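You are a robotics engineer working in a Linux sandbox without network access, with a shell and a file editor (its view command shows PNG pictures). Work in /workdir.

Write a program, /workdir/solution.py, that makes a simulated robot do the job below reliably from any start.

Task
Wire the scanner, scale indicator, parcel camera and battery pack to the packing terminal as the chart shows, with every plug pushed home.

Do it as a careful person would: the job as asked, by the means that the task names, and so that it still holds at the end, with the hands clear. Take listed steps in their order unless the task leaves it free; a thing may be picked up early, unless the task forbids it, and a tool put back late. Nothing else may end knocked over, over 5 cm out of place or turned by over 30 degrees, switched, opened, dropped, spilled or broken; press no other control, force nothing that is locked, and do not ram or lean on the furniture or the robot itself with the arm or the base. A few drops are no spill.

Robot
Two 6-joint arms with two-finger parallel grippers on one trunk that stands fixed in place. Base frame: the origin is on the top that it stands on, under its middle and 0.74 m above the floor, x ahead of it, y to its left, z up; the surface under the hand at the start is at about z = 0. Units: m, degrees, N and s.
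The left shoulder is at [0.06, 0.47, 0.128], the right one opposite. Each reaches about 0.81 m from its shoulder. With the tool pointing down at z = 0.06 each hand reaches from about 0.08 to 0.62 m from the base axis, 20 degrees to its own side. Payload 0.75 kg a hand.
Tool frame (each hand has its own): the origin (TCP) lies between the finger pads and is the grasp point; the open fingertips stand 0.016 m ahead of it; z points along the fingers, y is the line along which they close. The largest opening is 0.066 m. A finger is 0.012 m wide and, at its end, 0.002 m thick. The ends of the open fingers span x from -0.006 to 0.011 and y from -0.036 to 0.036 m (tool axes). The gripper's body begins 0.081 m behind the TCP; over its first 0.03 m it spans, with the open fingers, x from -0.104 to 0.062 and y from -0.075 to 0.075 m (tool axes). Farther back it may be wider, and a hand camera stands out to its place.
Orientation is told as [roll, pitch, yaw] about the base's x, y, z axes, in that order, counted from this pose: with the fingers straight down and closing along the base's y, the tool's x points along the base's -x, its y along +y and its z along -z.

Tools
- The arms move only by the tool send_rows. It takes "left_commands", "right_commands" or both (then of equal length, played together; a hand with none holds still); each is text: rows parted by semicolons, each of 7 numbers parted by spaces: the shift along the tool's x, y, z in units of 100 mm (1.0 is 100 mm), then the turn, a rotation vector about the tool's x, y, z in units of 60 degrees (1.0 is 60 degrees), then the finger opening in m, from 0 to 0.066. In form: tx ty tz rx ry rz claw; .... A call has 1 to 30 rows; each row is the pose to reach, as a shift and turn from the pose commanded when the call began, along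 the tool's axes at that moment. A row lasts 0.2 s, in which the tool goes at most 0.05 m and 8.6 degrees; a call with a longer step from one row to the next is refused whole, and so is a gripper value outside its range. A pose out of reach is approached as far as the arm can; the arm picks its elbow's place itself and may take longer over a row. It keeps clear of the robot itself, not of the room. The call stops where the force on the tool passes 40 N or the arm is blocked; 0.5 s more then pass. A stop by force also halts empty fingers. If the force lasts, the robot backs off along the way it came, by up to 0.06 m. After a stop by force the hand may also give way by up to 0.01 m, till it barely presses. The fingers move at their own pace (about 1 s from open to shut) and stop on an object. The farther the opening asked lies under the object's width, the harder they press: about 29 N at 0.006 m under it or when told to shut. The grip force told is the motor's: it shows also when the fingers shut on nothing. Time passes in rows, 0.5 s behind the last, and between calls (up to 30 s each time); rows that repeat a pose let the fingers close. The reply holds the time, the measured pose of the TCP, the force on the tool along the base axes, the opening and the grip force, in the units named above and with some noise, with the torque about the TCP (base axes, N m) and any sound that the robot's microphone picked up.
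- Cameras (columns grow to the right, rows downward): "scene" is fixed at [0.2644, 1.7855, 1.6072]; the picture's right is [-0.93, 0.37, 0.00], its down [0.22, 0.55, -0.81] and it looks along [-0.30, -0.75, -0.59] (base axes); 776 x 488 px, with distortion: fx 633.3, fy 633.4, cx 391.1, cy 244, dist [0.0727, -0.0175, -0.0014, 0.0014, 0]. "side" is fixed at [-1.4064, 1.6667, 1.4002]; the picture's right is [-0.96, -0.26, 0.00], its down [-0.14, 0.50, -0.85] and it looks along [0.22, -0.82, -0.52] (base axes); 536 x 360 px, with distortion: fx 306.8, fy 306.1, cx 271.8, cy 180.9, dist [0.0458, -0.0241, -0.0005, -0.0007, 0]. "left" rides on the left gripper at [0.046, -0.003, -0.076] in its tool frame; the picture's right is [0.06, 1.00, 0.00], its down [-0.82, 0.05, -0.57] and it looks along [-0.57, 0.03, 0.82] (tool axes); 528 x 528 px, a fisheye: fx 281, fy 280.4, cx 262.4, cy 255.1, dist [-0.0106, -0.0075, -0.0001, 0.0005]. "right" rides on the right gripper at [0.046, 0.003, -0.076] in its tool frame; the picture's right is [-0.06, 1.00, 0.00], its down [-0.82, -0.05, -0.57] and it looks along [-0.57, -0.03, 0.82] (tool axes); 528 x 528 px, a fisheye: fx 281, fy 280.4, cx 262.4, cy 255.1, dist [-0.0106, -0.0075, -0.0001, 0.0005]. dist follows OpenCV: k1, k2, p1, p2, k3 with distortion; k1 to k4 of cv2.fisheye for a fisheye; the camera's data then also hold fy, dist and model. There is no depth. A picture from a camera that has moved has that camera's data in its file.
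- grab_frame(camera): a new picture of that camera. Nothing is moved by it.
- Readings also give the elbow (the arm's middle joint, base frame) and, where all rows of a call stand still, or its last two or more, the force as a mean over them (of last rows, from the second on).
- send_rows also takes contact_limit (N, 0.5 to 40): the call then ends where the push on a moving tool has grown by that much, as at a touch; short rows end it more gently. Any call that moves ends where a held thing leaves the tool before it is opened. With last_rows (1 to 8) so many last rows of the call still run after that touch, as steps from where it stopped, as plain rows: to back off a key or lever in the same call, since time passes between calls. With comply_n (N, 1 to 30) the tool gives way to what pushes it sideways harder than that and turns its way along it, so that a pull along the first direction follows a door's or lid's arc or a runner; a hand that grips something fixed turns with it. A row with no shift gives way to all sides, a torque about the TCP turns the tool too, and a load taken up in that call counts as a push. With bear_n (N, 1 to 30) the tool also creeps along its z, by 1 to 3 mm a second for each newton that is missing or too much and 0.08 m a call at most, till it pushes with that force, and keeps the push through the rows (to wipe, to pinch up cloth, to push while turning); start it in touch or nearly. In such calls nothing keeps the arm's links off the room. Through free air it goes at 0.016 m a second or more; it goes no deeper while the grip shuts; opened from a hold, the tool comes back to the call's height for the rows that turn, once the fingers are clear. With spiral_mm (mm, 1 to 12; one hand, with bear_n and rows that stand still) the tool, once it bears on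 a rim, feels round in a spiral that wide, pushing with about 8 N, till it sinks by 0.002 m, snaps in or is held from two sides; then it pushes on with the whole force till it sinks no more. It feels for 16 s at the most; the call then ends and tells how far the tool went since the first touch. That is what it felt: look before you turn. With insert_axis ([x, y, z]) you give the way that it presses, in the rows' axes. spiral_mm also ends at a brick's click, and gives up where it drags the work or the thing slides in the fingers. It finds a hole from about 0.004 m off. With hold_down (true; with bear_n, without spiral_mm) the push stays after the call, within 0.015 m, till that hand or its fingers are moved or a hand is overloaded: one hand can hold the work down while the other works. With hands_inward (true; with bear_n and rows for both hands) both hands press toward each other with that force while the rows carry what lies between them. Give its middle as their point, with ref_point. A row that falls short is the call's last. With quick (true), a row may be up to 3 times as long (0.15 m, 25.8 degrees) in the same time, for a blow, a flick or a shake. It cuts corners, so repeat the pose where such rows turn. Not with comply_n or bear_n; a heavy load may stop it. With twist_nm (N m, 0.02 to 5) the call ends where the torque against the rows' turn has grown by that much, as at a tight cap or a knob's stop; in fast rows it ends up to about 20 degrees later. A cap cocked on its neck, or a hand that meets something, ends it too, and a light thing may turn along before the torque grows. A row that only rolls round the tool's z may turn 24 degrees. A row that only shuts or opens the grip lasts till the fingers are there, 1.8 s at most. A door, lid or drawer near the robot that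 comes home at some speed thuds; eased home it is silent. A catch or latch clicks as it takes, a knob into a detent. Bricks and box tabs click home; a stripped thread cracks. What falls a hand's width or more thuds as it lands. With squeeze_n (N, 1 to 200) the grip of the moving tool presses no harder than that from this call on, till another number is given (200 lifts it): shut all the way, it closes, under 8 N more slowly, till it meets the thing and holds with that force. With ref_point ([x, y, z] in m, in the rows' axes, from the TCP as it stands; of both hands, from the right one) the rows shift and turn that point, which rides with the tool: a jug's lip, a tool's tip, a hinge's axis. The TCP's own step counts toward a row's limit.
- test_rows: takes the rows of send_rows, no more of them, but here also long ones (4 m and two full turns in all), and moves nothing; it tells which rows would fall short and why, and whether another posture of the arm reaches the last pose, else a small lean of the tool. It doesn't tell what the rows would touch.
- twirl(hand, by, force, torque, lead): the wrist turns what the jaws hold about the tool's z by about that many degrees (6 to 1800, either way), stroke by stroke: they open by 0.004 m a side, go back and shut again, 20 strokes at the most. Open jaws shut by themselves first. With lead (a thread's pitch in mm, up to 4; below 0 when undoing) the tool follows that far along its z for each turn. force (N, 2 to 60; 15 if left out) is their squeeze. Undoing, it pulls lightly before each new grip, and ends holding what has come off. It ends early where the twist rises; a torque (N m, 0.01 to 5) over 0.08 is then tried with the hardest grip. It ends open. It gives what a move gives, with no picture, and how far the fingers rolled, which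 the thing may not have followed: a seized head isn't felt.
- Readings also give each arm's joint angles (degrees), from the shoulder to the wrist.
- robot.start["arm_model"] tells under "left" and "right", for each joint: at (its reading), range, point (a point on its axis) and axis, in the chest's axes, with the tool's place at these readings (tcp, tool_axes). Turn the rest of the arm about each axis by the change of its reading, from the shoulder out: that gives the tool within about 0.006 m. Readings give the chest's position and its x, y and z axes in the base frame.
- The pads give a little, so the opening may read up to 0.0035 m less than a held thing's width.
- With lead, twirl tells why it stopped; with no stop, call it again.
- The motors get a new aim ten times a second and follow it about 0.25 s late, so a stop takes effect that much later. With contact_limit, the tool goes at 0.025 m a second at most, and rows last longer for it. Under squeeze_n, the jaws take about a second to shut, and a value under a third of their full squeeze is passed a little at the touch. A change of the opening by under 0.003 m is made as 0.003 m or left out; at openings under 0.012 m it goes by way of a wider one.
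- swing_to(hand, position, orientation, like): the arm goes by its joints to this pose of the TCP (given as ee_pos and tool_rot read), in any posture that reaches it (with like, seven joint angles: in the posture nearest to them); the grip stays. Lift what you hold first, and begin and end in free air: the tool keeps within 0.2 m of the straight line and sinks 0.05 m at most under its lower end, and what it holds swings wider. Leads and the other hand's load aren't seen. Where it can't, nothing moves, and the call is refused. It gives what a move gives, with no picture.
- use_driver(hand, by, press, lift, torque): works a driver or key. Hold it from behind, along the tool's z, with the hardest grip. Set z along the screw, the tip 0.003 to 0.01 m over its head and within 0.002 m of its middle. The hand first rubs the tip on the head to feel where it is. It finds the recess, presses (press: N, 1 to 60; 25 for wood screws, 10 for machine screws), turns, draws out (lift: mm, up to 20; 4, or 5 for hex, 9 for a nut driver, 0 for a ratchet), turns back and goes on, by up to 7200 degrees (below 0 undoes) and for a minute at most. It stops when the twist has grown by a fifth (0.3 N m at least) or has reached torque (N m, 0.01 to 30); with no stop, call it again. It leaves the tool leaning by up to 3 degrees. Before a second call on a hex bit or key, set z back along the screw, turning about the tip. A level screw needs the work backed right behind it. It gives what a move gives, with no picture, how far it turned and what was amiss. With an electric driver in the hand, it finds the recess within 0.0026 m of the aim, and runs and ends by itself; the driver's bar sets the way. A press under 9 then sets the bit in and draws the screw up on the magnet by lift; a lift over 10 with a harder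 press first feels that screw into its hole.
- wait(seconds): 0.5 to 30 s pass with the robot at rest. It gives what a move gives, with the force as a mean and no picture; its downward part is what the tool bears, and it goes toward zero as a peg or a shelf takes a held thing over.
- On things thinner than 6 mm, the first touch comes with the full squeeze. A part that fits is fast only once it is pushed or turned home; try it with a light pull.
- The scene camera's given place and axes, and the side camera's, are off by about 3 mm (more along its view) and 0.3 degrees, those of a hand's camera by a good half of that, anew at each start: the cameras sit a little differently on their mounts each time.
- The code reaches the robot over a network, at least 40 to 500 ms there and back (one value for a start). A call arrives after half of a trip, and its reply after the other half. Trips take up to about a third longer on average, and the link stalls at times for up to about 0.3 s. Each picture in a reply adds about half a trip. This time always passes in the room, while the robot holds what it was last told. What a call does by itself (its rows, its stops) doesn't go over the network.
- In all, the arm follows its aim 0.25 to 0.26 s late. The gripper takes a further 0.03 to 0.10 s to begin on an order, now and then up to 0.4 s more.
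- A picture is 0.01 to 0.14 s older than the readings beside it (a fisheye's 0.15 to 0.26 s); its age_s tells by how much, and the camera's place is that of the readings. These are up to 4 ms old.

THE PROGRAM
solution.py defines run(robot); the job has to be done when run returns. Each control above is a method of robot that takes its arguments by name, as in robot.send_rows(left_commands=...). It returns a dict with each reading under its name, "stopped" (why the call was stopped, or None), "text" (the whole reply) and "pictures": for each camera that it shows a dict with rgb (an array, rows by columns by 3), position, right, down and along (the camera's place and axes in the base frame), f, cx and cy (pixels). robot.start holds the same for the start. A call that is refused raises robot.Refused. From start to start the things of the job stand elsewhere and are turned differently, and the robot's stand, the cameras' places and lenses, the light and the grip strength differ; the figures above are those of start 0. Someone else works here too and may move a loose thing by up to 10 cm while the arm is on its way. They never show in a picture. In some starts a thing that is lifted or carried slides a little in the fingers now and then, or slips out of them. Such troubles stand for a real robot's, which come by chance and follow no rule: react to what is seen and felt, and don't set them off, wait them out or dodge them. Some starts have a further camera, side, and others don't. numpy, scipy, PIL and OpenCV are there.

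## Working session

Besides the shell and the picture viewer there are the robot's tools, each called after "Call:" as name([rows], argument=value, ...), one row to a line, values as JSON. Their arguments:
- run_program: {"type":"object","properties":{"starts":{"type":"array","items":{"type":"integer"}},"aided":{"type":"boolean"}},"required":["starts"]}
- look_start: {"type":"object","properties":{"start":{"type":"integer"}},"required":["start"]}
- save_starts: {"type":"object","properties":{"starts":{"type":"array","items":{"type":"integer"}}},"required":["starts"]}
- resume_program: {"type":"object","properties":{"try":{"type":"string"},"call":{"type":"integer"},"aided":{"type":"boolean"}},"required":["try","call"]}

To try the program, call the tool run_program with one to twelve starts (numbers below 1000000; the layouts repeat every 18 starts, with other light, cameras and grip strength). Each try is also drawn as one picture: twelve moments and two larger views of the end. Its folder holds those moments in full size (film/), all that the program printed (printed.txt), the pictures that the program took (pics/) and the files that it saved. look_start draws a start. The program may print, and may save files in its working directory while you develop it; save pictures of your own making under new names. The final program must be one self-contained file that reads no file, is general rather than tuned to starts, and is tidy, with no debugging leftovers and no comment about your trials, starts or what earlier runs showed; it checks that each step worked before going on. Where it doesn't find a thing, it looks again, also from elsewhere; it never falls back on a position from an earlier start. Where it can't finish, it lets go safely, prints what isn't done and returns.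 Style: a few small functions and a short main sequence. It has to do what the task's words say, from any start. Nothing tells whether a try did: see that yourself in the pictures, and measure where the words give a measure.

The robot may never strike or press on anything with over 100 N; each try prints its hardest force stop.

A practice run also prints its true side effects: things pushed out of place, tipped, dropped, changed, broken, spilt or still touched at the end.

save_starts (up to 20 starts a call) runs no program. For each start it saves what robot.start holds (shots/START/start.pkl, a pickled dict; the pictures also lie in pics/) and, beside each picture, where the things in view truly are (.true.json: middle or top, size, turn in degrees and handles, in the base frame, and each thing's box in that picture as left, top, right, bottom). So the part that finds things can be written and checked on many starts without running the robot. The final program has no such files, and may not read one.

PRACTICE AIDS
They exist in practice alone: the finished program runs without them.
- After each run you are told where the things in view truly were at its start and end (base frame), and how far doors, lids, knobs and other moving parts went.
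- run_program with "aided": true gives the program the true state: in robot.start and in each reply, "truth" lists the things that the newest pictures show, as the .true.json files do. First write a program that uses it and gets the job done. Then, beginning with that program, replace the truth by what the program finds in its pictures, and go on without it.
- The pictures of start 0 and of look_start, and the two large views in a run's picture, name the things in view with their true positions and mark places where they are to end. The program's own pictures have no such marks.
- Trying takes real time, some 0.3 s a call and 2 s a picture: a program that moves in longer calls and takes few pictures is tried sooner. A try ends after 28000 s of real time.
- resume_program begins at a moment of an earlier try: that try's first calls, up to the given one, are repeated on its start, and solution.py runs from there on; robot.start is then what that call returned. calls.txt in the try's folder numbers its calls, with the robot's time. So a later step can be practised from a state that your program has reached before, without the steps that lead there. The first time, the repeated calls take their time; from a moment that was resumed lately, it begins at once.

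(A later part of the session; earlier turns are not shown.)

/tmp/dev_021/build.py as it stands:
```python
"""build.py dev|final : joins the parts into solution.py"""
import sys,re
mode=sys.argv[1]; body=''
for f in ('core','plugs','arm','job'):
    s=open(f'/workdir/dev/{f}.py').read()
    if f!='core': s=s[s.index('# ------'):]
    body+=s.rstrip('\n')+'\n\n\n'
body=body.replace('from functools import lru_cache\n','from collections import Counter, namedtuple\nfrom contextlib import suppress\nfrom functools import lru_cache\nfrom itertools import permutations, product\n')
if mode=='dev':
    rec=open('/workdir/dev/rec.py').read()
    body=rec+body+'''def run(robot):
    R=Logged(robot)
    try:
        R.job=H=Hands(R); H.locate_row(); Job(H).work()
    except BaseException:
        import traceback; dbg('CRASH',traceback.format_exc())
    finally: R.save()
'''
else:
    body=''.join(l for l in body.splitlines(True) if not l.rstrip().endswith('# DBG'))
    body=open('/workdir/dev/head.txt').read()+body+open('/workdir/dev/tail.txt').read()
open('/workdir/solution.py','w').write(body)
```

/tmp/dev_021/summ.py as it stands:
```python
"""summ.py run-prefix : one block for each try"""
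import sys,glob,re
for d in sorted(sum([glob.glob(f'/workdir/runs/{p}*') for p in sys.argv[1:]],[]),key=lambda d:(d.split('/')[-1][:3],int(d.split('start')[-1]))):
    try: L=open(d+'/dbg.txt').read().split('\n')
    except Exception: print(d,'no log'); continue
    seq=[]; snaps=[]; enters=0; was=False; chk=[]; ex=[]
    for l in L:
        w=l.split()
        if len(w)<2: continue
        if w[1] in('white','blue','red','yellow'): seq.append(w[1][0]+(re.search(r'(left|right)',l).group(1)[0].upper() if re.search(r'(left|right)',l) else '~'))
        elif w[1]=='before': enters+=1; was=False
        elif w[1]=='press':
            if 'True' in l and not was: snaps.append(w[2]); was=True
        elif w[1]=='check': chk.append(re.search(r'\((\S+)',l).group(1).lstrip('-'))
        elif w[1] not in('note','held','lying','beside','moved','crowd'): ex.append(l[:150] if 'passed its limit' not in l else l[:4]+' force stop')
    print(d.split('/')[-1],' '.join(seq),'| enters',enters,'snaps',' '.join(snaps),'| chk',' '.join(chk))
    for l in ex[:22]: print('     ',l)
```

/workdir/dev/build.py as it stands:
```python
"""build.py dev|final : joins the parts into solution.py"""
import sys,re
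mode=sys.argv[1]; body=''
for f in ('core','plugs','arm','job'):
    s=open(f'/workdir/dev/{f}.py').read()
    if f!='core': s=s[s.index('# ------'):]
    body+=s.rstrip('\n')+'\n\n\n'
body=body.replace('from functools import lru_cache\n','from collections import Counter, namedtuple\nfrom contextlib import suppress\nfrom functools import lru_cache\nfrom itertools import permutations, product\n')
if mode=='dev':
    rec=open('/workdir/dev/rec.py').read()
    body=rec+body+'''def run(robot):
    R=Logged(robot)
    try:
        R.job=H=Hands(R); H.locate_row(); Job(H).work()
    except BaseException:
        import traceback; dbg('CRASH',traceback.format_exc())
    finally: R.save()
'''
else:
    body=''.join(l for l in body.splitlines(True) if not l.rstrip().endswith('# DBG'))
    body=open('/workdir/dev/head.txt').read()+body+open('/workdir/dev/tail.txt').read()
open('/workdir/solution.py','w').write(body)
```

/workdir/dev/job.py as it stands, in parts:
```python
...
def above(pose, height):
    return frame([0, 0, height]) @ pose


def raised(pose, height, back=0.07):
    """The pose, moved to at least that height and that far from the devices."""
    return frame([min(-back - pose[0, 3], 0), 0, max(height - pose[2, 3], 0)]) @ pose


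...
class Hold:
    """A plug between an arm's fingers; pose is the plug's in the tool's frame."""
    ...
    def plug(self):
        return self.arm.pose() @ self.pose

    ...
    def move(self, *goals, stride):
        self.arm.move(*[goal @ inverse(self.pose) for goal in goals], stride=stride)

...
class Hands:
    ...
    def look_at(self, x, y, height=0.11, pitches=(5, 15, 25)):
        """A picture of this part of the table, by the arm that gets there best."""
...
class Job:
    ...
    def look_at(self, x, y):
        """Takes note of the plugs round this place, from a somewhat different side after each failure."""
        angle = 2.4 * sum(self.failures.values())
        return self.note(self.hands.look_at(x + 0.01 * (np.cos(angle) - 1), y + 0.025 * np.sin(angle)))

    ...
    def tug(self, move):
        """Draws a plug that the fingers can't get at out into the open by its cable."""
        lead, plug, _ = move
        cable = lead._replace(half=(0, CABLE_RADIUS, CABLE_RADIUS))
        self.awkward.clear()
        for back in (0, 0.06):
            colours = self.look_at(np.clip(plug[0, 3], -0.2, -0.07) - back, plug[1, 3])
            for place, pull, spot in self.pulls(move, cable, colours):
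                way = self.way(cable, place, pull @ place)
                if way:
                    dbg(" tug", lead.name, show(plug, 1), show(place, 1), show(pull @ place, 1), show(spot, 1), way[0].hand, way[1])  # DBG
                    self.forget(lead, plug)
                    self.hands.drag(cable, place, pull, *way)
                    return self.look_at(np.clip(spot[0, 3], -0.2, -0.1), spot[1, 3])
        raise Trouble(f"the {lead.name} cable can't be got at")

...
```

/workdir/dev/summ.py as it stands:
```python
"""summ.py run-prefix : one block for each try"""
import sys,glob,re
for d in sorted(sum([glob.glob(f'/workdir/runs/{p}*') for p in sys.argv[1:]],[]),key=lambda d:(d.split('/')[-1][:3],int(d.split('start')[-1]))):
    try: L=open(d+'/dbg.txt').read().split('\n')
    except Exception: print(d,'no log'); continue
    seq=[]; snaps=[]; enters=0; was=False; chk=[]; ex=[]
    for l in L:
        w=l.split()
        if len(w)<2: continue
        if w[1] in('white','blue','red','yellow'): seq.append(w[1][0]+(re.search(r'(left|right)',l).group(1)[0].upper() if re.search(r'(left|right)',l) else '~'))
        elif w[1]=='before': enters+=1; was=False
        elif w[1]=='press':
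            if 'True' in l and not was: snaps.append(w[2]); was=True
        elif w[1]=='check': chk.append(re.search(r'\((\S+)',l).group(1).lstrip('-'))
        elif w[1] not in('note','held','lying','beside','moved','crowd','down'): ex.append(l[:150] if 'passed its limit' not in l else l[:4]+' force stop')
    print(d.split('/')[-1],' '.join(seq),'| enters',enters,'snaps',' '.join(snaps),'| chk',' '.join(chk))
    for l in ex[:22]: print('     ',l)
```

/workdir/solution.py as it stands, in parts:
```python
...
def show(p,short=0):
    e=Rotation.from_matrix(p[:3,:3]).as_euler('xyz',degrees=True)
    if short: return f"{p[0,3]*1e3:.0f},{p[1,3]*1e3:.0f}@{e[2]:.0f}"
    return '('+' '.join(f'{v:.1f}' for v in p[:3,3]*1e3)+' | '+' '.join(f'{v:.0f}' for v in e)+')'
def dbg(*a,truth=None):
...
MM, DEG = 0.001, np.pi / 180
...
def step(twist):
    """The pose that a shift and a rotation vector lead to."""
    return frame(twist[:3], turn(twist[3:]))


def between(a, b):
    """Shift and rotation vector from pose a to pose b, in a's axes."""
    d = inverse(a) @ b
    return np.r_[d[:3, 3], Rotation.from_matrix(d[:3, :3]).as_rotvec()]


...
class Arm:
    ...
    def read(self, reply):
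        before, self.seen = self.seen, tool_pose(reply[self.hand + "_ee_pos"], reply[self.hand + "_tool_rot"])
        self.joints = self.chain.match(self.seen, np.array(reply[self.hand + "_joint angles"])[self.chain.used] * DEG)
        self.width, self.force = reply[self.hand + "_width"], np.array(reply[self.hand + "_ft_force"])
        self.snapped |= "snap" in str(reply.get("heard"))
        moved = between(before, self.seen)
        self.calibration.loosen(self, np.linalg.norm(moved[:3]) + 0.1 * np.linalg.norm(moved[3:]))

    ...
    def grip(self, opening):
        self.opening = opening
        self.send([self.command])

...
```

```bash
cd /workdir; python dev/summ.py 023; grep -A12 "got at" runs/023_start59/dbg.txt | cut -c1-200; grep -A7 "  tug" runs/023_start43/dbg.txt | cut -c1-200; grep -B12 "got at" runs/023_start59/dbg.txt | cut -c1-200
```

```text
023_start43 yL rR r~ rR wL rR bR bR wL yL rR | enters 8 snaps 18 21 18 21 15 18 21 21 | chk 15.1 14.7 15.1 14.5 14.9 15.3 15.4 15.0
      58  aside -85,-217@0 0.0 
      78  tug red -5,-335@8 -200,-283@45 -296,-131@45 -67,-292@-35 right 5 
      87   pinched -199,-283@42 (-197.5 -286.8 0.2 | 0 -5 42) 0.0026 [ 0.9 -0.1  7.9] 
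      159  aside -85,-217@0 0.0 
      309  force stop
      334 END 8 {} 
023_start59 yL rL r~ r~ rR bL wL wL bL rL yL | enters 8 snaps 18 15 18 15 24 18 15 15 | chk 15.1 14.5 15.2 15.0 15.7 15.4 15.3 14.8
      59  aside -85,-217@0 0.12 
      79 TROUBLE the red cable cant be got at 
      88  tug red -62,-316@7 -230,-321@-27 -235,-179@-27 -102,-285@-38 right 38 
      97   pinched -230,-321@-30 (-229.5 -321.5 2.9 | 0 -39 -30) 0.0027 [-3.6 -4.3  9.6] 
      142  draws back 
      191  rides white [(0.034, white)] 
      321 END 8 {-0.265: 1} 
023_start61 yL rR r~ rR wL rR bR bR wL yL rR | enters 8 snaps 18 21 18 24 15 24 18 15 | chk 14.7 14.4 15.1 14.8 15.0 15.2 15.0 15.0
      59  aside -85,-217@0 0.0 
      81  tug red -5,-335@7 -198,-283@44 -295,-131@44 -66,-292@-35 right 5 
      89   pinched -198,-284@41 (-197.4 -282.4 1.2 | -0 -5 41) 0.003 [-2.  -2.2  7.9] 
      162  aside -85,-217@0 0.0 
      337 END 8 {} 
023_start77 yL rL r~ r~ rR bL wL wL bL rL yL | enters 8 snaps 18 24 24 15 15 18 18 18 | chk 14.8 14.6 14.8 14.8 15.3 14.9 15.1 14.5
      49   force stop
      60  aside -85,-217@0 0.11 
      81 TROUBLE the red cable cant be got at 
      90  tug red -62,-316@7 -229,-321@-26 -235,-180@-26 -102,-285@-38 right 38 
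      101   pinched -229,-321@-29 (-229.5 -322.9 2.9 | -0 -39 -29) 0.0019 [-2.9  0.6 10.8] 
      149  draws back 
      200  rides white [(0.034, white)] 
      324 END 8 {-0.265: 1} 
023_start79 yL rR r~ rR wL rR bR bR wL yL rR | enters 8 snaps 18 18 24 18 18 15 18 15 | chk 14.7 14.9 16.1 14.7 14.9 15.4 15.0 14.8
      58  aside -85,-217@0 0.0 
      78  tug red -5,-336@8 -200,-282@45 -294,-130@45 -66,-292@-35 right 15 
      88   pinched -200,-283@42 (-199.4 -282.6 2.0 | 0 -15 42) 0.0028 [-2.7 -1.6 11. ] 
      164  aside -85,-217@0 0.0 
      336 END 8 {} 
023_start95 yL rL r~ r~ rR wL rL bL wL bL rL yL | enters 8 snaps 21 18 21 26 24 24 15 21 | chk 14.9 15.2 14.9 15.2 14.8 15.4 15.1 14.4
      59  aside -100,-217@0 0.13 
      79 TROUBLE the red cable cant be got at 
      88  tug red -62,-316@7 -239,-323@-25 -264,-160@-25 -122,-270@-38 right 22 
      98   pinched -240,-324@-31 (-239.6 -324.9 1.8 | 0 -22 -31) 0.0024 [-0.2 -0.4  9. ] 
      160  force stop
      170  aside -85,-217@0 0.01 
      218  force stop
      226  rides white [(0.036, white)] 
      363 END 8 {-0.265: 1} 
79 TROUBLE the red cable cant be got at 
84   note {y: [-73,208@-12], w: [-112,-90@11, -127,5@7], b: [-66,-40@13, -28,-119@16], r: [-84,-217@2, -62,-316@7]} 
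84 red (-62.4 -315.9 6.5 | 0 0 7) -0.265 False None 
86   note {y: [-73,208@-12], w: [-112,-90@11, -127,5@7], b: [-66,-40@13, -28,-119@16], r: [-85,-217@2, -62,-316@7]} 
88   note {y: [-73,208@-12], w: [-112,-89@11, -127,5@7], b: [-66,-40@13, -28,-119@16], r: [-62,-316@7, -85,-217@2]} 
88  tug red -62,-316@7 -230,-321@-27 -235,-179@-27 -102,-285@-38 right 38 
97   pinched -230,-321@-30 (-229.5 -321.5 2.9 | 0 -39 -30) 0.0027 [-3.6 -4.3  9.6] 
103   note {y: [-73,208@-12], w: [-112,-89@11, -127,5@7], b: [-66,-40@13, -28,-119@16], r: [-101,-277@-31, -74,-211@-30]} 
105   note {y: [-73,208@-12], w: [-112,-87@-1, -127,5@7], b: [-66,-40@13, -28,-119@16], r: [-74,-211@-30, -101,-277@-32]} 
105 red (-101.2 -276.8 6.5 | 0 0 -32) -0.265 False (right, 22) 
107   note {y: [-73,208@-12], w: [-112,-87@-1, -127,5@7], b: [-66,-40@13, -28,-119@16], r: [-73,-212@-30, -101,-277@-31]} 
107   crowd 0.0 [0.0, 0.0, 0.0, 0.0, 0.0] 
109   lying (-100.4 -276.6 6.9 | -0 0 -32) 1.0 
78  tug red -5,-335@8 -200,-283@45 -296,-131@45 -67,-292@-35 right 5 
87   pinched -199,-283@42 (-197.5 -286.8 0.2 | 0 -5 42) 0.0026 [ 0.9 -0.1  7.9] 
93   note {y: [-67,219@-20], w: [-112,130@-0, -113,43@-0], b: [-111,-99@-21, -79,-18@-22], r: [-130,-276@-16]} 
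95   note {y: [-67,219@-20], w: [-113,43@-1, -112,130@-0], b: [-80,-19@-21, -110,-99@-22], r: [-130,-276@-16, -160,-141@2]} 
97   note {y: [-67,219@-20], w: [-113,43@-1, -112,130@-0], b: [-111,-99@-21, -80,-19@-21], r: [-130,-276@-16, -160,-142@1]} 
97 red (-129.9 -276.0 6.5 | 0 0 -16) -0.265 False (right, 22) 
99   note {y: [-67,219@-20], w: [-113,43@-1, -112,130@-0], b: [-111,-99@-21, -80,-19@-21], r: [-129,-276@-17, -160,-142@1]} 
99   crowd 0.0 [0.0, 0.0, 0.0, 0.0, 0.0] 
59  aside -85,-217@0 0.12 
61   note {y: [-73,208@-12], w: [-112,-90@11, -127,5@7], b: [-66,-40@11, -28,-119@18], r: [-64,-316@7, -75,-231@8]} 
61   crowd 0.0 [0.0, 0.0, 0.0, 0.0, 0.0] 
63   lying (-74.9 -230.9 6.8 | -0 0 7) 1.0 
64   down [ 0.1 -0.3  0.1] [2.3 1.5 3.4] 
66   held (-1.0 -1.9 -1.3 | 0 -22 -0) 0.95 plug (-74.6 -228.6 7.0 | -0 -0 7) 0.0122 
68   held (-0.9 -2.0 -1.4 | 0 -22 -0) 0.94 plug (-85.9 -216.1 15.4 | 0 1 0) 0.0122 
73   note {y: [-73,208@-12], w: [-112,-90@11, -127,5@7], b: [-66,-40@11, -28,-119@18], r: [-84,-217@2, -64,-316@7]} 
75   note {y: [-73,208@-12], w: [-113,-90@11, -127,5@7], b: [-66,-39@10, -28,-119@18], r: [-63,-316@7, -84,-217@2]} 
75 red (-63.1 -316.1 6.5 | 0 0 7) -0.265 False None 
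77   note {y: [-73,208@-12], w: [-113,-90@11, -127,5@7], b: [-28,-119@16, -66,-39@10], r: [-85,-217@2, -63,-316@7]} 
79   note {y: [-73,208@-12], w: [-112,-90@11, -127,5@7], b: [-28,-119@16, -66,-39@10], r: [-62,-316@7, -85,-217@2]} 
79 TROUBLE the red cable cant be got at 
```

```bash
cd /workdir; grep -h '!!' runs/01[89]*/dbg.txt runs/02*/dbg.txt | grep -v "passed its limit" | cut -c1-200 | sed 's/^[0-9]* *//' | sort | uniq -c; python - <<'E'
def sub(f,a,b,n=1):
    s=open(f).read(); assert s.count(a)==n,(f,a,s.count(a)); open(f,'w').write(s.replace(a,b))
sub('dev/job.py','''        for back in (0, 0.06):
            colours = self.look_at(np.clip(plug[0, 3], -0.2, -0.07) - back, plug[1, 3])
''','''        for x in (np.clip(plug[0, 3], -0.2, -0.07), np.clip(plug[0, 3] - 0.12, -0.26, -0.13)):
            colours = self.look_at(x, plug[1, 3])
''')
s=open('dev/build.py').read()
s=s.replace("if mode=='dev':","if mode in('dev','fault'):").replace("    body=rec+body+'''def run","    body=rec+body+(open('/workdir/dev/fault.py').read() if mode=='fault' else '')+'''def run")
open('dev/build.py','w').write(s)
open('dev/fault.py','w').write('''
_carry=Hold.carry; _count=[0]
def _faulty(self,goal):
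    rng=np.random.default_rng(int(abs(self.arm.robot.start['left_ee_pos'][0])*1e4)+int(self.arm.robot.start['pictures']['left']['f']*100))
    when=set(rng.choice(10,3,replace=False)); parts=rng.random(40); _count[0]+=1
    if _count[0]-1 not in when: return _carry(self,goal)
    now=self.plug(); a,b=raised(now,.055,.06),raised(goal,.055,.06); t=min(parts[_count[0]]*1.3,1)
    self.move(above(now,30*MM),a,a@step(between(a,b)*t),stride=15*MM)
    dbg(' DROP',self.lead.name,show(self.plug()))
    self.arm.grip(.03); self.arm.grip(0)
    self.move(b,goal,stride=15*MM)
Hold.carry=_faulty


''')
E
python dev/build.py fault; grep -n "def run" solution.py
```

```text
1380:def run(robot):
```

Call:
run_program(starts=[0,1,2,3,4,6,8,10], aided=true)

```text
start 0: the program ran to its end; ended at 492 s after 369 calls; force stops 0; side effects: none; picture: runs/024_start0/film.png
truly, at the start (base frame, m): yellow lead middle [0.276, 0.386, 0.003]; yellow plug middle [0.395, 0.37, 0.006], turned -119.0 degrees; yellow plug middle [0.353, 0.295, 0.006], turned -119.0 degrees; white lead middle [0.219, 0.161, 0.003]; white plug middle [0.33, 0.21, 0.006], turned -87.0 degrees; white plug middle [0.335, 0.124, 0.006], turned -87.0 degrees; blue lead middle [0.193, 0.053, 0.003]; blue plug middle [0.314, 0.041, 0.007], turned -116.0 degrees; blue plug middle [0.276, -0.036, 0.007], turned -116.0 degrees; red lead middle [0.211, -0.229, 0.003]; red plug middle [0.277, -0.129, 0.007], turned -55.0 degrees; red plug middle [0.327, -0.2, 0.007], turned -55.0 degrees; wiring chart middle [0.633, 0.001, 0.165], turned -88.0 degrees; short divider strip middle [0.33, -0.35, 0.033], turned -90.0 degrees; short divider strip middle [0.374, -0.35, 0.033], turned -90.0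 degrees; long divider strip middle [0.286, -0.35, 0.033], turned -90.0 degrees
truly, at the end (base frame, m): yellow lead middle [0.312, 0.215, 0.02]; yellow plug middle [0.407, 0.335, 0.032], turned -89.0 degrees; yellow plug middle [0.407, 0.095, 0.032], turned -90.0 degrees; white lead middle [0.298, 0.191, 0.015]; white plug middle [0.41, 0.235, 0.032], turned -90.0 degrees; white plug middle [0.41, 0.145, 0.032], turned -90.0 degrees; blue lead middle [0.298, -0.051, 0.015]; blue plug middle [0.409, -0.005, 0.032], turned -90.0 degrees; blue plug middle [0.409, -0.095, 0.032], turned -90.0 degrees; red lead middle [0.312, -0.075, 0.02]; red plug middle [0.408, 0.045, 0.032], turned -90.0 degrees; red plug middle [0.408, -0.195, 0.032], turned -90.0 degrees; long divider strip middle [0.286, -0.35, 0.033], turned -90.0 degrees; short divider strip middle [0.33, -0.35, 0.033], turned -90.0 degrees; long divider strip middle [0.242, -0.35, 0.033], turned -90.0 degrees; short divider strip middle [0.374, -0.35, 0.033], turned -90.0 degrees
Trying anew: the white plug isn't held well
Trying anew: the white plug isn't held well
Trying anew: the red plug isn't held well

start 1: the program ran to its end; ended at 497 s after 380 calls; force stops 0; side effects: none; picture: runs/024_start1/film.png
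truly, at the start (base frame, m): yellow lead middle [0.246, 0.325, 0.003]; yellow plug middle [0.365, 0.313, 0.006], turned -117.0 degrees; yellow plug middle [0.326, 0.237, 0.006], turned -117.0 degrees; white lead middle [0.272, 0.052, 0.004]; white plug middle [0.34, 0.154, 0.006], turned -56.0 degrees; white plug middle [0.388, 0.082, 0.006], turned -53.0 degrees; blue lead middle [0.32, -0.004, 0.003]; blue plug middle [0.439, 0.021, 0.007], turned -99.0 degrees; blue plug middle [0.425, -0.064, 0.007], turned -99.0 degrees; red lead middle [0.24, -0.189, 0.003]; red plug middle [0.346, -0.133, 0.007], turned -84.0 degrees; red plug middle [0.356, -0.218, 0.007], turned -84.0 degrees; long divider strip middle [0.336, -0.35, 0.033], turned -90.0 degrees; short divider strip middle [0.38, -0.35, 0.033], turned -90.0 degrees; long divider strip middle [0.292, -0.35, 0.033], turned -90.0 degrees; short divider strip middle [0.424, -0.35, 0.033], turned -90.0 degrees
truly, at the end (base frame, m): yellow lead middle [0.363, 0.215, 0.02]; yellow plug middle [0.457, 0.335, 0.032], turned -90.0 degrees; yellow plug middle [0.457, 0.095, 0.032], turned -90.0 degrees; white lead middle [0.348, 0.191, 0.015]; white plug middle [0.46, 0.235, 0.032], turned -90.0 degrees; white plug middle [0.46, 0.145, 0.032], turned -90.0 degrees; blue lead middle [0.348, -0.051, 0.015]; blue plug middle [0.459, -0.005, 0.032], turned -90.0 degrees; blue plug middle [0.459, -0.095, 0.032], turned -90.0 degrees; red lead middle [0.362, -0.074, 0.02]; red plug middle [0.458, 0.045, 0.032], turned -90.0 degrees; red plug middle [0.458, -0.195, 0.032], turned -90.0 degrees; long divider strip middle [0.292, -0.35, 0.033], turned -90.0 degrees; long divider strip middle [0.336, -0.35, 0.033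], turned -90.0 degrees; short divider strip middle [0.38, -0.35, 0.033], turned -90.0 degrees; strip stand middle [0.358, -0.35, 0.011], turned -90.0 degrees
Trying anew: the red plug isn't held well
Trying anew: the white plug isn't held well
Trying anew: the white plug isn't held well

start 2: the program ran to its end; ended at 527 s after 371 calls; force stops 1, the hardest at 40 N; side effects: none; picture: runs/024_start2/film.png
truly, at the start (base frame, m): yellow lead middle [0.279, 0.344, 0.003]; yellow plug middle [0.397, 0.357, 0.006], turned -105.0 degrees; yellow plug middle [0.375, 0.274, 0.006], turned -105.0 degrees; white lead middle [0.306, 0.121, 0.003]; white plug middle [0.413, 0.179, 0.006], turned -82.0 degrees; white plug middle [0.425, 0.094, 0.006], turned -82.0 degrees; blue lead middle [0.268, -0.013, 0.003]; blue plug middle [0.383, 0.028, 0.007], turned -92.0 degrees; blue plug middle [0.38, -0.058, 0.007], turned -91.0 degrees; red lead middle [0.268, -0.073, 0.004]; red plug middle [0.374, -0.019, 0.007], turned -86.0 degrees; red plug middle [0.383, -0.104, 0.007], turned -84.0 degrees; long divider strip middle [0.336, -0.35, 0.033], turned -90.0 degrees; short divider strip middle [0.38, -0.35, 0.033], turned -90.0 degrees; long divider strip middle [0.292, -0.35, 0.033], turned -90.0 degrees; short divider strip middle [0.424, -0.35, 0.033], turned -90.0 degrees
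truly, at the end (base frame, m): yellow lead middle [0.362, 0.215, 0.02]; yellow plug middle [0.457, 0.335, 0.032], turned -90.0 degrees; yellow plug middle [0.457, 0.095, 0.032], turned -90.0 degrees; white lead middle [0.348, 0.191, 0.015]; white plug middle [0.46, 0.235, 0.032], turned -90.0 degrees; white plug middle [0.46, 0.145, 0.032], turned -90.0 degrees; blue lead middle [0.348, -0.051, 0.015]; blue plug middle [0.459, -0.005, 0.032], turned -90.0 degrees; blue plug middle [0.459, -0.095, 0.032], turned -90.0 degrees; red lead middle [0.362, -0.074, 0.02]; red plug middle [0.458, 0.045, 0.032], turned -90.0 degrees; long divider strip middle [0.292, -0.35, 0.033], turned -90.0 degrees; long divider strip middle [0.336, -0.35, 0.033], turned -90.0 degrees; short divider strip middle [0.38, -0.35, 0.033], turned -90.0 degrees; strip stand middle [0.358, -0.35, 0.011], turned -90.0 degrees; short divider strip middle [0.424, -0.35, 0.033], turned -90.0 degrees
Trying anew: the blue plug isn't held well
Trying anew: the blue plug isn't held well
Trying anew: the blue plug isn't held well

start 3: the program ran to its end; ended at 477 s after 377 calls; force stops 0; side effects: none; picture: runs/024_start3/film.png
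truly, at the start (base frame, m): yellow lead middle [0.28, 0.267, 0.003]; yellow plug middle [0.374, 0.34, 0.006], turned -73.0 degrees; yellow plug middle [0.399, 0.259, 0.006], turned -74.0 degrees; white lead middle [0.269, 0.22, 0.005]; white plug middle [0.391, 0.194, 0.006], turned -119.0 degrees; white plug middle [0.342, 0.129, 0.006], turned -118.0 degrees; blue lead middle [0.325, -0.013, 0.003]; blue plug middle [0.416, 0.067, 0.007], turned -70.0 degrees; blue plug middle [0.446, -0.014, 0.007], turned -70.0 degrees; red lead middle [0.231, -0.174, 0.003]; red plug middle [0.329, -0.105, 0.007], turned -76.0 degrees; red plug middle [0.35, -0.189, 0.007], turned -76.0 degrees; wiring chart middle [0.686, 0.011, 0.165], turned -91.0 degrees; long divider strip middle [0.336, -0.35, 0.033], turned -90.0 degrees; short divider strip middle [0.38, -0.35, 0.033], turned -90.0 degrees; long divider strip middle [0.292, -0.35, 0.033], turned -90.0 degrees
truly, at the end (base frame, m): yellow lead middle [0.362, 0.215, 0.02]; yellow plug middle [0.457, 0.335, 0.032], turned -90.0 degrees; yellow plug middle [0.457, 0.095, 0.032], turned -90.0 degrees; white lead middle [0.348, 0.191, 0.015]; white plug middle [0.46, 0.235, 0.032], turned -90.0 degrees; white plug middle [0.46, 0.145, 0.032], turned -90.0 degrees; blue lead middle [0.348, -0.051, 0.015]; blue plug middle [0.459, -0.005, 0.032], turned -90.0 degrees; blue plug middle [0.46, -0.095, 0.032], turned -90.0 degrees; red lead middle [0.362, -0.075, 0.02]; red plug middle [0.458, 0.045, 0.032], turned -90.0 degrees; red plug middle [0.458, -0.195, 0.032], turned -90.0 degrees; long divider strip middle [0.292, -0.35, 0.033], turned -90.0 degrees; long divider strip middle [0.336, -0.35, 0.033], turned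 -90.0 degrees; short divider strip middle [0.38, -0.35, 0.033], turned -90.0 degrees; strip stand middle [0.358, -0.35, 0.011], turned -90.0 degrees
Trying anew: the red plug isn't held well
Trying anew: the red plug isn't held well
Trying anew: the red plug isn't held well

start 4: the program ran to its end; ended at 495 s after 363 calls; force stops 0; side effects: none; picture: runs/024_start4/film.png
truly, at the start (base frame, m): yellow lead middle [0.209, 0.226, 0.004]; yellow plug middle [0.329, 0.221, 0.006], turned -112.0 degrees; yellow plug middle [0.293, 0.143, 0.006], turned -114.0 degrees; white lead middle [0.317, 0.207, 0.003]; white plug middle [0.439, 0.205, 0.006], turned -111.0 degrees; white plug middle [0.408, 0.125, 0.006], turned -112.0 degrees; blue lead middle [0.24, 0.037, 0.003]; blue plug middle [0.361, 0.049, 0.007], turned -105.0 degrees; blue plug middle [0.338, -0.034, 0.007], turned -105.0 degrees; red lead middle [0.306, -0.08, 0.003]; red plug middle [0.427, -0.064, 0.007], turned -107.0 degrees; red plug middle [0.402, -0.147, 0.007], turned -107.0 degrees; long divider strip middle [0.336, -0.35, 0.033], turned -90.0 degrees; short divider strip middle [0.38, -0.35, 0.033], turned -90.0 degrees; long divider strip middle [0.292, -0.35, 0.033], turned -90.0 degrees; short divider strip middle [0.424, -0.35, 0.033], turned -90.0 degrees
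truly, at the end (base frame, m): yellow lead middle [0.362, 0.215, 0.02]; yellow plug middle [0.457, 0.335, 0.032], turned -90.0 degrees; yellow plug middle [0.457, 0.095, 0.031], turned -90.0 degrees; white lead middle [0.348, 0.19, 0.015]; white plug middle [0.46, 0.235, 0.032], turned -90.0 degrees; white plug middle [0.46, 0.145, 0.032], turned -90.0 degrees; blue lead middle [0.348, -0.051, 0.015]; blue plug middle [0.459, -0.005, 0.032], turned -90.0 degrees; blue plug middle [0.459, -0.095, 0.032], turned -90.0 degrees; red lead middle [0.363, -0.077, 0.02]; red plug middle [0.458, 0.045, 0.032], turned -90.0 degrees; red plug middle [0.458, -0.195, 0.032], turned -90.0 degrees; long divider strip middle [0.292, -0.35, 0.033], turned -90.0 degrees; long divider strip middle [0.336, -0.35, 0.033], turned -90.0 degrees; short divider strip middle [0.38, -0.35, 0.033], turned -90.0 degrees; strip stand middle [0.358, -0.35, 0.011], turned -90.0 degrees
Trying anew: the red plug isn't held well
Trying anew: the white plug isn't held well
Trying anew: the yellow plug isn't held well

start 6: the program ran to its end; ended at 578 s after 421 calls; force stops 0; side effects: none; picture: runs/024_start6/film.png
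truly, at the start (base frame, m): yellow lead middle [0.173, 0.263, 0.004]; yellow plug middle [0.29, 0.283, 0.006], turned -102.0 degrees; yellow plug middle [0.274, 0.199, 0.006], turned -101.0 degrees; white lead middle [0.288, 0.275, 0.003]; white plug middle [0.408, 0.255, 0.006], turned -120.0 degrees; white plug middle [0.364, 0.18, 0.006], turned -120.0 degrees; blue lead middle [0.317, 0.023, 0.003]; blue plug middle [0.394, 0.117, 0.007], turned -60.0 degrees; blue plug middle [0.436, 0.042, 0.007], turned -60.0 degrees; red lead middle [0.327, -0.125, 0.003]; red plug middle [0.395, -0.027, 0.007], turned -56.0 degrees; red plug middle [0.443, -0.098, 0.007], turned -56.0 degrees; long divider strip middle [0.292, -0.3, 0.033], turned -90.0 degrees; long divider strip middle [0.336, -0.3, 0.033], turned -90.0 degrees; short divider strip middle [0.38, -0.3, 0.033], turned -90.0 degrees; strip stand middle [0.358, -0.3, 0.011], turned -90.0 degrees
truly, at the end (base frame, m): yellow lead middle [0.362, 0.265, 0.02]; yellow plug middle [0.457, 0.385, 0.032], turned -90.0 degrees; yellow plug middle [0.457, 0.145, 0.032], turned -90.0 degrees; white lead middle [0.348, 0.241, 0.015]; white plug middle [0.46, 0.285, 0.032], turned -90.0 degrees; white plug middle [0.46, 0.195, 0.032], turned -90.0 degrees; blue lead middle [0.348, -0.001, 0.015]; blue plug middle [0.459, 0.045, 0.032], turned -90.0 degrees; blue plug middle [0.459, -0.045, 0.032], turned -90.0 degrees; red lead middle [0.362, -0.024, 0.02]; red plug middle [0.458, 0.095, 0.032], turned -90.0 degrees; red plug middle [0.457, -0.145, 0.032], turned -91.0 degrees; long divider strip middle [0.292, -0.3, 0.033], turned -90.0 degrees; long divider strip middle [0.336, -0.3, 0.033], turned -90.0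 degrees; short divider strip middle [0.38, -0.3, 0.033], turned -90.0 degrees; strip stand middle [0.358, -0.3, 0.011], turned -90.0 degrees
Trying anew: the yellow plug isn't held well
Trying anew: the yellow plug isn't held well
Trying anew: the blue plug isn't held well

start 8: the program ran to its end; ended at 523 s after 394 calls; force stops 0; side effects: none; picture: runs/024_start8/film.png
truly, at the start (base frame, m): yellow lead middle [0.31, 0.241, 0.003]; yellow plug middle [0.396, 0.324, 0.006], turned -67.0 degrees; yellow plug middle [0.43, 0.245, 0.006], turned -67.0 degrees; white lead middle [0.24, 0.113, 0.003]; white plug middle [0.353, 0.156, 0.006], turned -90.0 degrees; white plug middle [0.353, 0.07, 0.006], turned -90.0 degrees; blue lead middle [0.302, 0.006, 0.003]; blue plug middle [0.421, 0.025, 0.007], turned -102.0 degrees; blue plug middle [0.404, -0.06, 0.007], turned -102.0 degrees; red lead middle [0.323, -0.193, 0.003]; red plug middle [0.411, -0.112, 0.007], turned -69.0 degrees; red plug middle [0.442, -0.192, 0.007], turned -69.0 degrees; long divider strip middle [0.336, -0.35, 0.033], turned -90.0 degrees; short divider strip middle [0.38, -0.35, 0.033], turned -90.0 degrees; long divider strip middle [0.292, -0.35, 0.033], turned -90.0 degrees; short divider strip middle [0.424, -0.35, 0.033], turned -90.0 degrees
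truly, at the end (base frame, m): yellow lead middle [0.362, 0.215, 0.021]; yellow plug middle [0.457, 0.335, 0.032], turned -89.0 degrees; yellow plug middle [0.457, 0.095, 0.032], turned -90.0 degrees; white lead middle [0.348, 0.191, 0.015]; white plug middle [0.46, 0.235, 0.032], turned -90.0 degrees; white plug middle [0.46, 0.145, 0.032], turned -90.0 degrees; blue lead middle [0.348, -0.051, 0.015]; blue plug middle [0.459, -0.005, 0.032], turned -90.0 degrees; blue plug middle [0.459, -0.095, 0.032], turned -90.0 degrees; red lead middle [0.362, -0.075, 0.02]; red plug middle [0.456, 0.045, 0.032], turned -90.0 degrees; red plug middle [0.458, -0.195, 0.032], turned -90.0 degrees; long divider strip middle [0.292, -0.35, 0.033], turned -90.0 degrees; long divider strip middle [0.336, -0.35, 0.033], turned -90.0 degrees; short divider strip middle [0.38, -0.35, 0.033], turned -90.0 degrees; strip stand middle [0.358, -0.35, 0.011], turned -90.0 degrees
Trying anew: the yellow plug isn't held well
Trying anew: the white plug isn't held well
Trying anew: the blue plug isn't held well

start 10: the program ran to its end; ended at 490 s after 363 calls; force stops 1, the hardest at 40 N; side effects: none; picture: runs/024_start10/film.png
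truly, at the start (base frame, m): yellow lead middle [0.299, 0.456, 0.003]; yellow plug middle [0.418, 0.456, 0.006], turned -111.0 degrees; yellow plug middle [0.387, 0.375, 0.006], turned -111.0 degrees; white lead middle [0.271, 0.287, 0.003]; white plug middle [0.39, 0.314, 0.006], turned -98.0 degrees; white plug middle [0.377, 0.228, 0.006], turned -98.0 degrees; blue lead middle [0.26, 0.148, 0.003]; blue plug middle [0.381, 0.153, 0.007], turned -108.0 degrees; blue plug middle [0.354, 0.071, 0.007], turned -108.0 degrees; red lead middle [0.32, 0.085, 0.004]; red plug middle [0.438, 0.072, 0.007], turned -117.0 degrees; red plug middle [0.399, -0.005, 0.007], turned -117.0 degrees; ink carton middle [0.358, -0.45, 0.025], turned -90.0 degrees; green ink bottle middle [0.431, -0.59, 0.04], turned -110.0 degrees; blue ink bottle middle [0.357, -0.59, 0.04], turned -110.0 degrees; green ink bottle middle [0.283, -0.59, 0.04], turned -90.0 degrees
truly, at the end (base frame, m): yellow lead middle [0.363, 0.315, 0.02]; yellow plug middle [0.457, 0.435, 0.032], turned -90.0 degrees; yellow plug middle [0.457, 0.195, 0.032], turned -90.0 degrees; white lead middle [0.348, 0.291, 0.015]; white plug middle [0.46, 0.335, 0.032], turned -90.0 degrees; white plug middle [0.46, 0.245, 0.032], turned -90.0 degrees; blue lead middle [0.348, 0.049, 0.015]; blue plug middle [0.459, 0.095, 0.032], turned -90.0 degrees; blue plug middle [0.459, 0.005, 0.032], turned -90.0 degrees; red lead middle [0.362, 0.025, 0.02]; red plug middle [0.458, 0.145, 0.032], turned -90.0 degrees; red plug middle [0.458, -0.095, 0.032], turned -90.0 degrees; ink carton middle [0.358, -0.45, 0.025], turned -90.0 degrees; long divider strip middle [0.292, -0.25, 0.033], turned -90.0 degrees; long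 divider strip middle [0.336, -0.25, 0.033], turned -90.0 degrees; short divider strip middle [0.38, -0.25, 0.033], turned -90.0 degrees
Trying anew: the red plug isn't held well
Trying anew: the white plug isn't held well
Trying anew: the white plug isn't held well
```

```bash
cd /workdir && python dev/build.py dev && python dev/summ.py 024; ls; ls dev; cat dev/build.py
```

```text
024_start0 yL rR wL wL wL rR rR bR bR wL yL rR | enters 8 snaps 18 26 21 18 18 26 18 21 | chk 14.9 14.5 15.0 14.8 15.1 15.9 15.0 14.9
      95  DROP white (-68.2 158.3 56.5 | -0 -0 1) 
      99 TROUBLE the white plug isnt held well 
      119  DROP white (-59.3 163.9 55.5 | -0 0 0) 
      123 TROUBLE the white plug isnt held well 
      167  aside -85,-217@0 0.0 
      176  DROP red (-116.3 -206.9 53.4 | 0 0 16) 
      180 TROUBLE the red plug isnt held well 
      191  aside -85,-217@0 0.02 
      369 END 8 {0.165: 2, -0.165: 1} 
024_start1 yL rR rR rR bR yL wL wL wL wL bL rR yL | enters 8 snaps 18 18 18 24 21 21 15 18 | chk 14.9 14.8 15.0 14.6 15.0 15.4 15.1 14.9
      80  aside -85,-217@0 0.0 
      88  DROP red (-87.1 -217.3 55.1 | -0 0 1) 
      92 TROUBLE the red plug isnt held well 
      105  aside -85,-217@0 0.0 
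      153  aside -85,217@0 0.0 
      177  DROP white (-98.6 123.3 54.8 | 0 0 17) 
      181 TROUBLE the white plug isnt held well 
      232  DROP white (-80.0 17.3 53.7 | -0 1 -26) 
      236 TROUBLE the white plug isnt held well 
      380 END 8 {-0.165: 1, 0.165: 1, 0.075: 1} 
024_start2 yL rR rL bR bR wL wL bR bR bR rR yL | enters 8 snaps 18 24 21 24 18 24 21 21 | chk 14.8 14.5 14.8 15.0 15.1 15.2 15.1 14.5
      86  rides blue [(0.068, red), (0.077, red)] 
      88  aside -85,-217@0 0.0 
      112  DROP blue (-74.6 -148.8 53.6 | 0 0 -0) 
      116 TROUBLE the blue plug isnt held well 
      176  force stop
      224  DROP blue (-73.3 -60.3 52.2 | -0 0 8) 
      228 TROUBLE the blue plug isnt held well 
      247  DROP blue (-61.0 -65.8 51.5 | -0 0 9) 
      251 TROUBLE the blue plug isnt held well 
      371 END 8 {-0.165: 1, -0.075: 2} 
024_start3 yL rR rR rR rR rR bR yL wL wL bL rR yL | enters 8 snaps 15 18 15 18 18 15 15 18 | chk 15.1 14.7 15.2 14.7 15.5 15.5 15.2 15.1
      60  DROP red (-61.5 -264.6 53.1 | -0 0 -0) 
      64 TROUBLE the red plug isnt held well 
      102  aside -85,-217@0 0.0 
      110  DROP red (-114.9 -193.4 53.5 | -0 1 18) 
      114 TROUBLE the red plug isnt held well 
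      127  aside -85,-217@0 0.0 
      136  DROP red (-103.2 -188.3 51.2 | -0 2 23) 
      140 TROUBLE the red plug isnt held well 
      153  aside -85,-217@0 0.0 
      201  aside -85,217@0 0.06 
      377 END 8 {-0.265: 1, -0.165: 2} 
024_start4 yL rR rR wL wL rR bR bR yL wL yL rR | enters 8 snaps 21 15 15 18 18 21 18 15 | chk 14.9 14.5 15.2 15.3 15.8 15.2 15.2 15.0
      64  DROP red (-64.0 -248.6 55.4 | 0 1 -6) 
      68 TROUBLE the red plug isnt held well 
      114  DROP white (-59.2 154.3 55.6 | 0 0 -8) 
      118 TROUBLE the white plug isnt held well 
      161  aside -85,-217@0 0.0 
      238  aside -85,217@0 0.0 
      246  DROP yellow (-119.3 159.6 56.0 | 0 -0 -22) 
      250 TROUBLE the yellow plug isnt held well 
      363 END 8 {-0.265: 1, 0.165: 1, 0.075: 1} 
024_start6 yL yL yL rR wL rL bR bR bL yL wL yL r~ rL | enters 8 snaps 21 24 15 18 21 24 15 18 | chk 15.4 14.8 15.0 14.8 15.0 15.2 15.2 15.0
      42  DROP yellow (-59.8 264.3 55.2 | 0 -0 -0) 
      46 TROUBLE the yellow plug isnt held well 
      65  DROP yellow (-61.0 262.5 54.2 | -0 -0 1) 
      69 TROUBLE the yellow plug isnt held well 
      177  aside -85,-217@0 0.0 
      203  DROP blue (-60.6 -128.1 54.4 | -0 -0 12) 
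      207 TROUBLE the blue plug isnt held well 
      281  aside -85,217@0 0.0 
      352  aside -85,-35@0 0.0 
      421 END 8 {0.265: 2, -0.165: 1} 
024_start8 yL rR rR bR yL yL wL wL wL bR bR rR yL | enters 8 snaps 18 21 24 21 15 21 21 18 | chk 14.9 14.9 15.3 16.2 14.9 15.2 15.3 14.8
      85  aside -85,-217@0 0.0 
      138  aside -85,217@0 0.0 
      146  DROP yellow (-85.0 214.6 55.4 | -0 -0 0) 
      150 TROUBLE the yellow plug isnt held well 
      163  aside -85,217@0 0.05 
      216  DROP white (-60.4 74.6 54.8 | 0 -0 -0) 
      220 TROUBLE the white plug isnt held well 
      270  DROP blue (-59.8 -70.6 54.2 | 0 -0 1) 
      274 TROUBLE the blue plug isnt held well 
      394 END 8 {0.165: 1, 0.075: 1, -0.075: 1} 
024_start10 yL rR rR rL bL wL wL wL wL bL rL yL | enters 8 snaps 21 21 15 15 24 21 18 15 | chk 15.1 14.7 15.6 15.0 15.0 15.4 15.2 14.7
      49   force stop
      66  DROP red (-60.7 -262.3 55.4 | 0 0 -1) 
      70 TROUBLE the red plug isnt held well 
      118  rides blue [(0.114, red)] 
      120  aside -85,-217@0 0.0 
      171  DROP white (-73.5 152.4 54.1 | 0 0 -4) 
      175 TROUBLE the white plug isnt held well 
      219  DROP white (-77.7 67.0 55.4 | 0 1 -8) 
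      223 TROUBLE the white plug isnt held well 
      363 END 8 {-0.265: 1, 0.165: 1, 0.075: 1} 
dev
pics
runs
shots
solution.py
start0
view
__pycache__
a1.py
a2.py
a3.py
a4.py
a5.py
a6.py
again.py
arm.py
b1.py
b2.py
ba.pkl
ba.py
ba2.pkl
build.py
cacheviews.py
colstat.py
core.py
crop.py
fault.py
init.pkl
job.py
job_old.py
job_v2.py
kin1.py
kp.py
kp2.py
kp3.py
lag.py
lib.py
logs.py
mont.py
montage0.py
partner.py
pic.py
plugs.py
plugs_v2.py
pstat.py
reach.py
rec.py
replay.py
row.py
sag.py
shape.py
summ.py
tcarve.py
tcramp.py
tcross.py
tcrowd.py
tex.py
theld.py
tips.py
tips2.py
tplugs.py
trow.py
truths.py
tstand.py
ttug.py
"""build.py dev|final : joins the parts into solution.py"""
import sys,re
mode=sys.argv[1]; body=''
for f in ('core','plugs','arm','job'):
    s=open(f'/workdir/dev/{f}.py').read()
    if f!='core': s=s[s.index('# ------'):]
    body+=s.rstrip('\n')+'\n\n\n'
body=body.replace('from functools import lru_cache\n','from collections import Counter, namedtuple\nfrom contextlib import suppress\nfrom functools import lru_cache\nfrom itertools import permutations, product\n')
if mode in('dev','fault'):
    rec=open('/workdir/dev/rec.py').read()
    body=rec+body+(open('/workdir/dev/fault.py').read() if mode=='fault' else '')+'''def run(robot):
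    R=Logged(robot)
    try:
        R.job=H=Hands(R); H.locate_row(); Job(H).work()
    except BaseException:
        import traceback; dbg('CRASH',traceback.format_exc())
    finally: R.save()
'''
else:
    body=''.join(l for l in body.splitlines(True) if not l.rstrip().endswith('# DBG'))
    body=open('/workdir/dev/head.txt').read()+body+open('/workdir/dev/tail.txt').read()
open('/workdir/solution.py','w').write(body)
```

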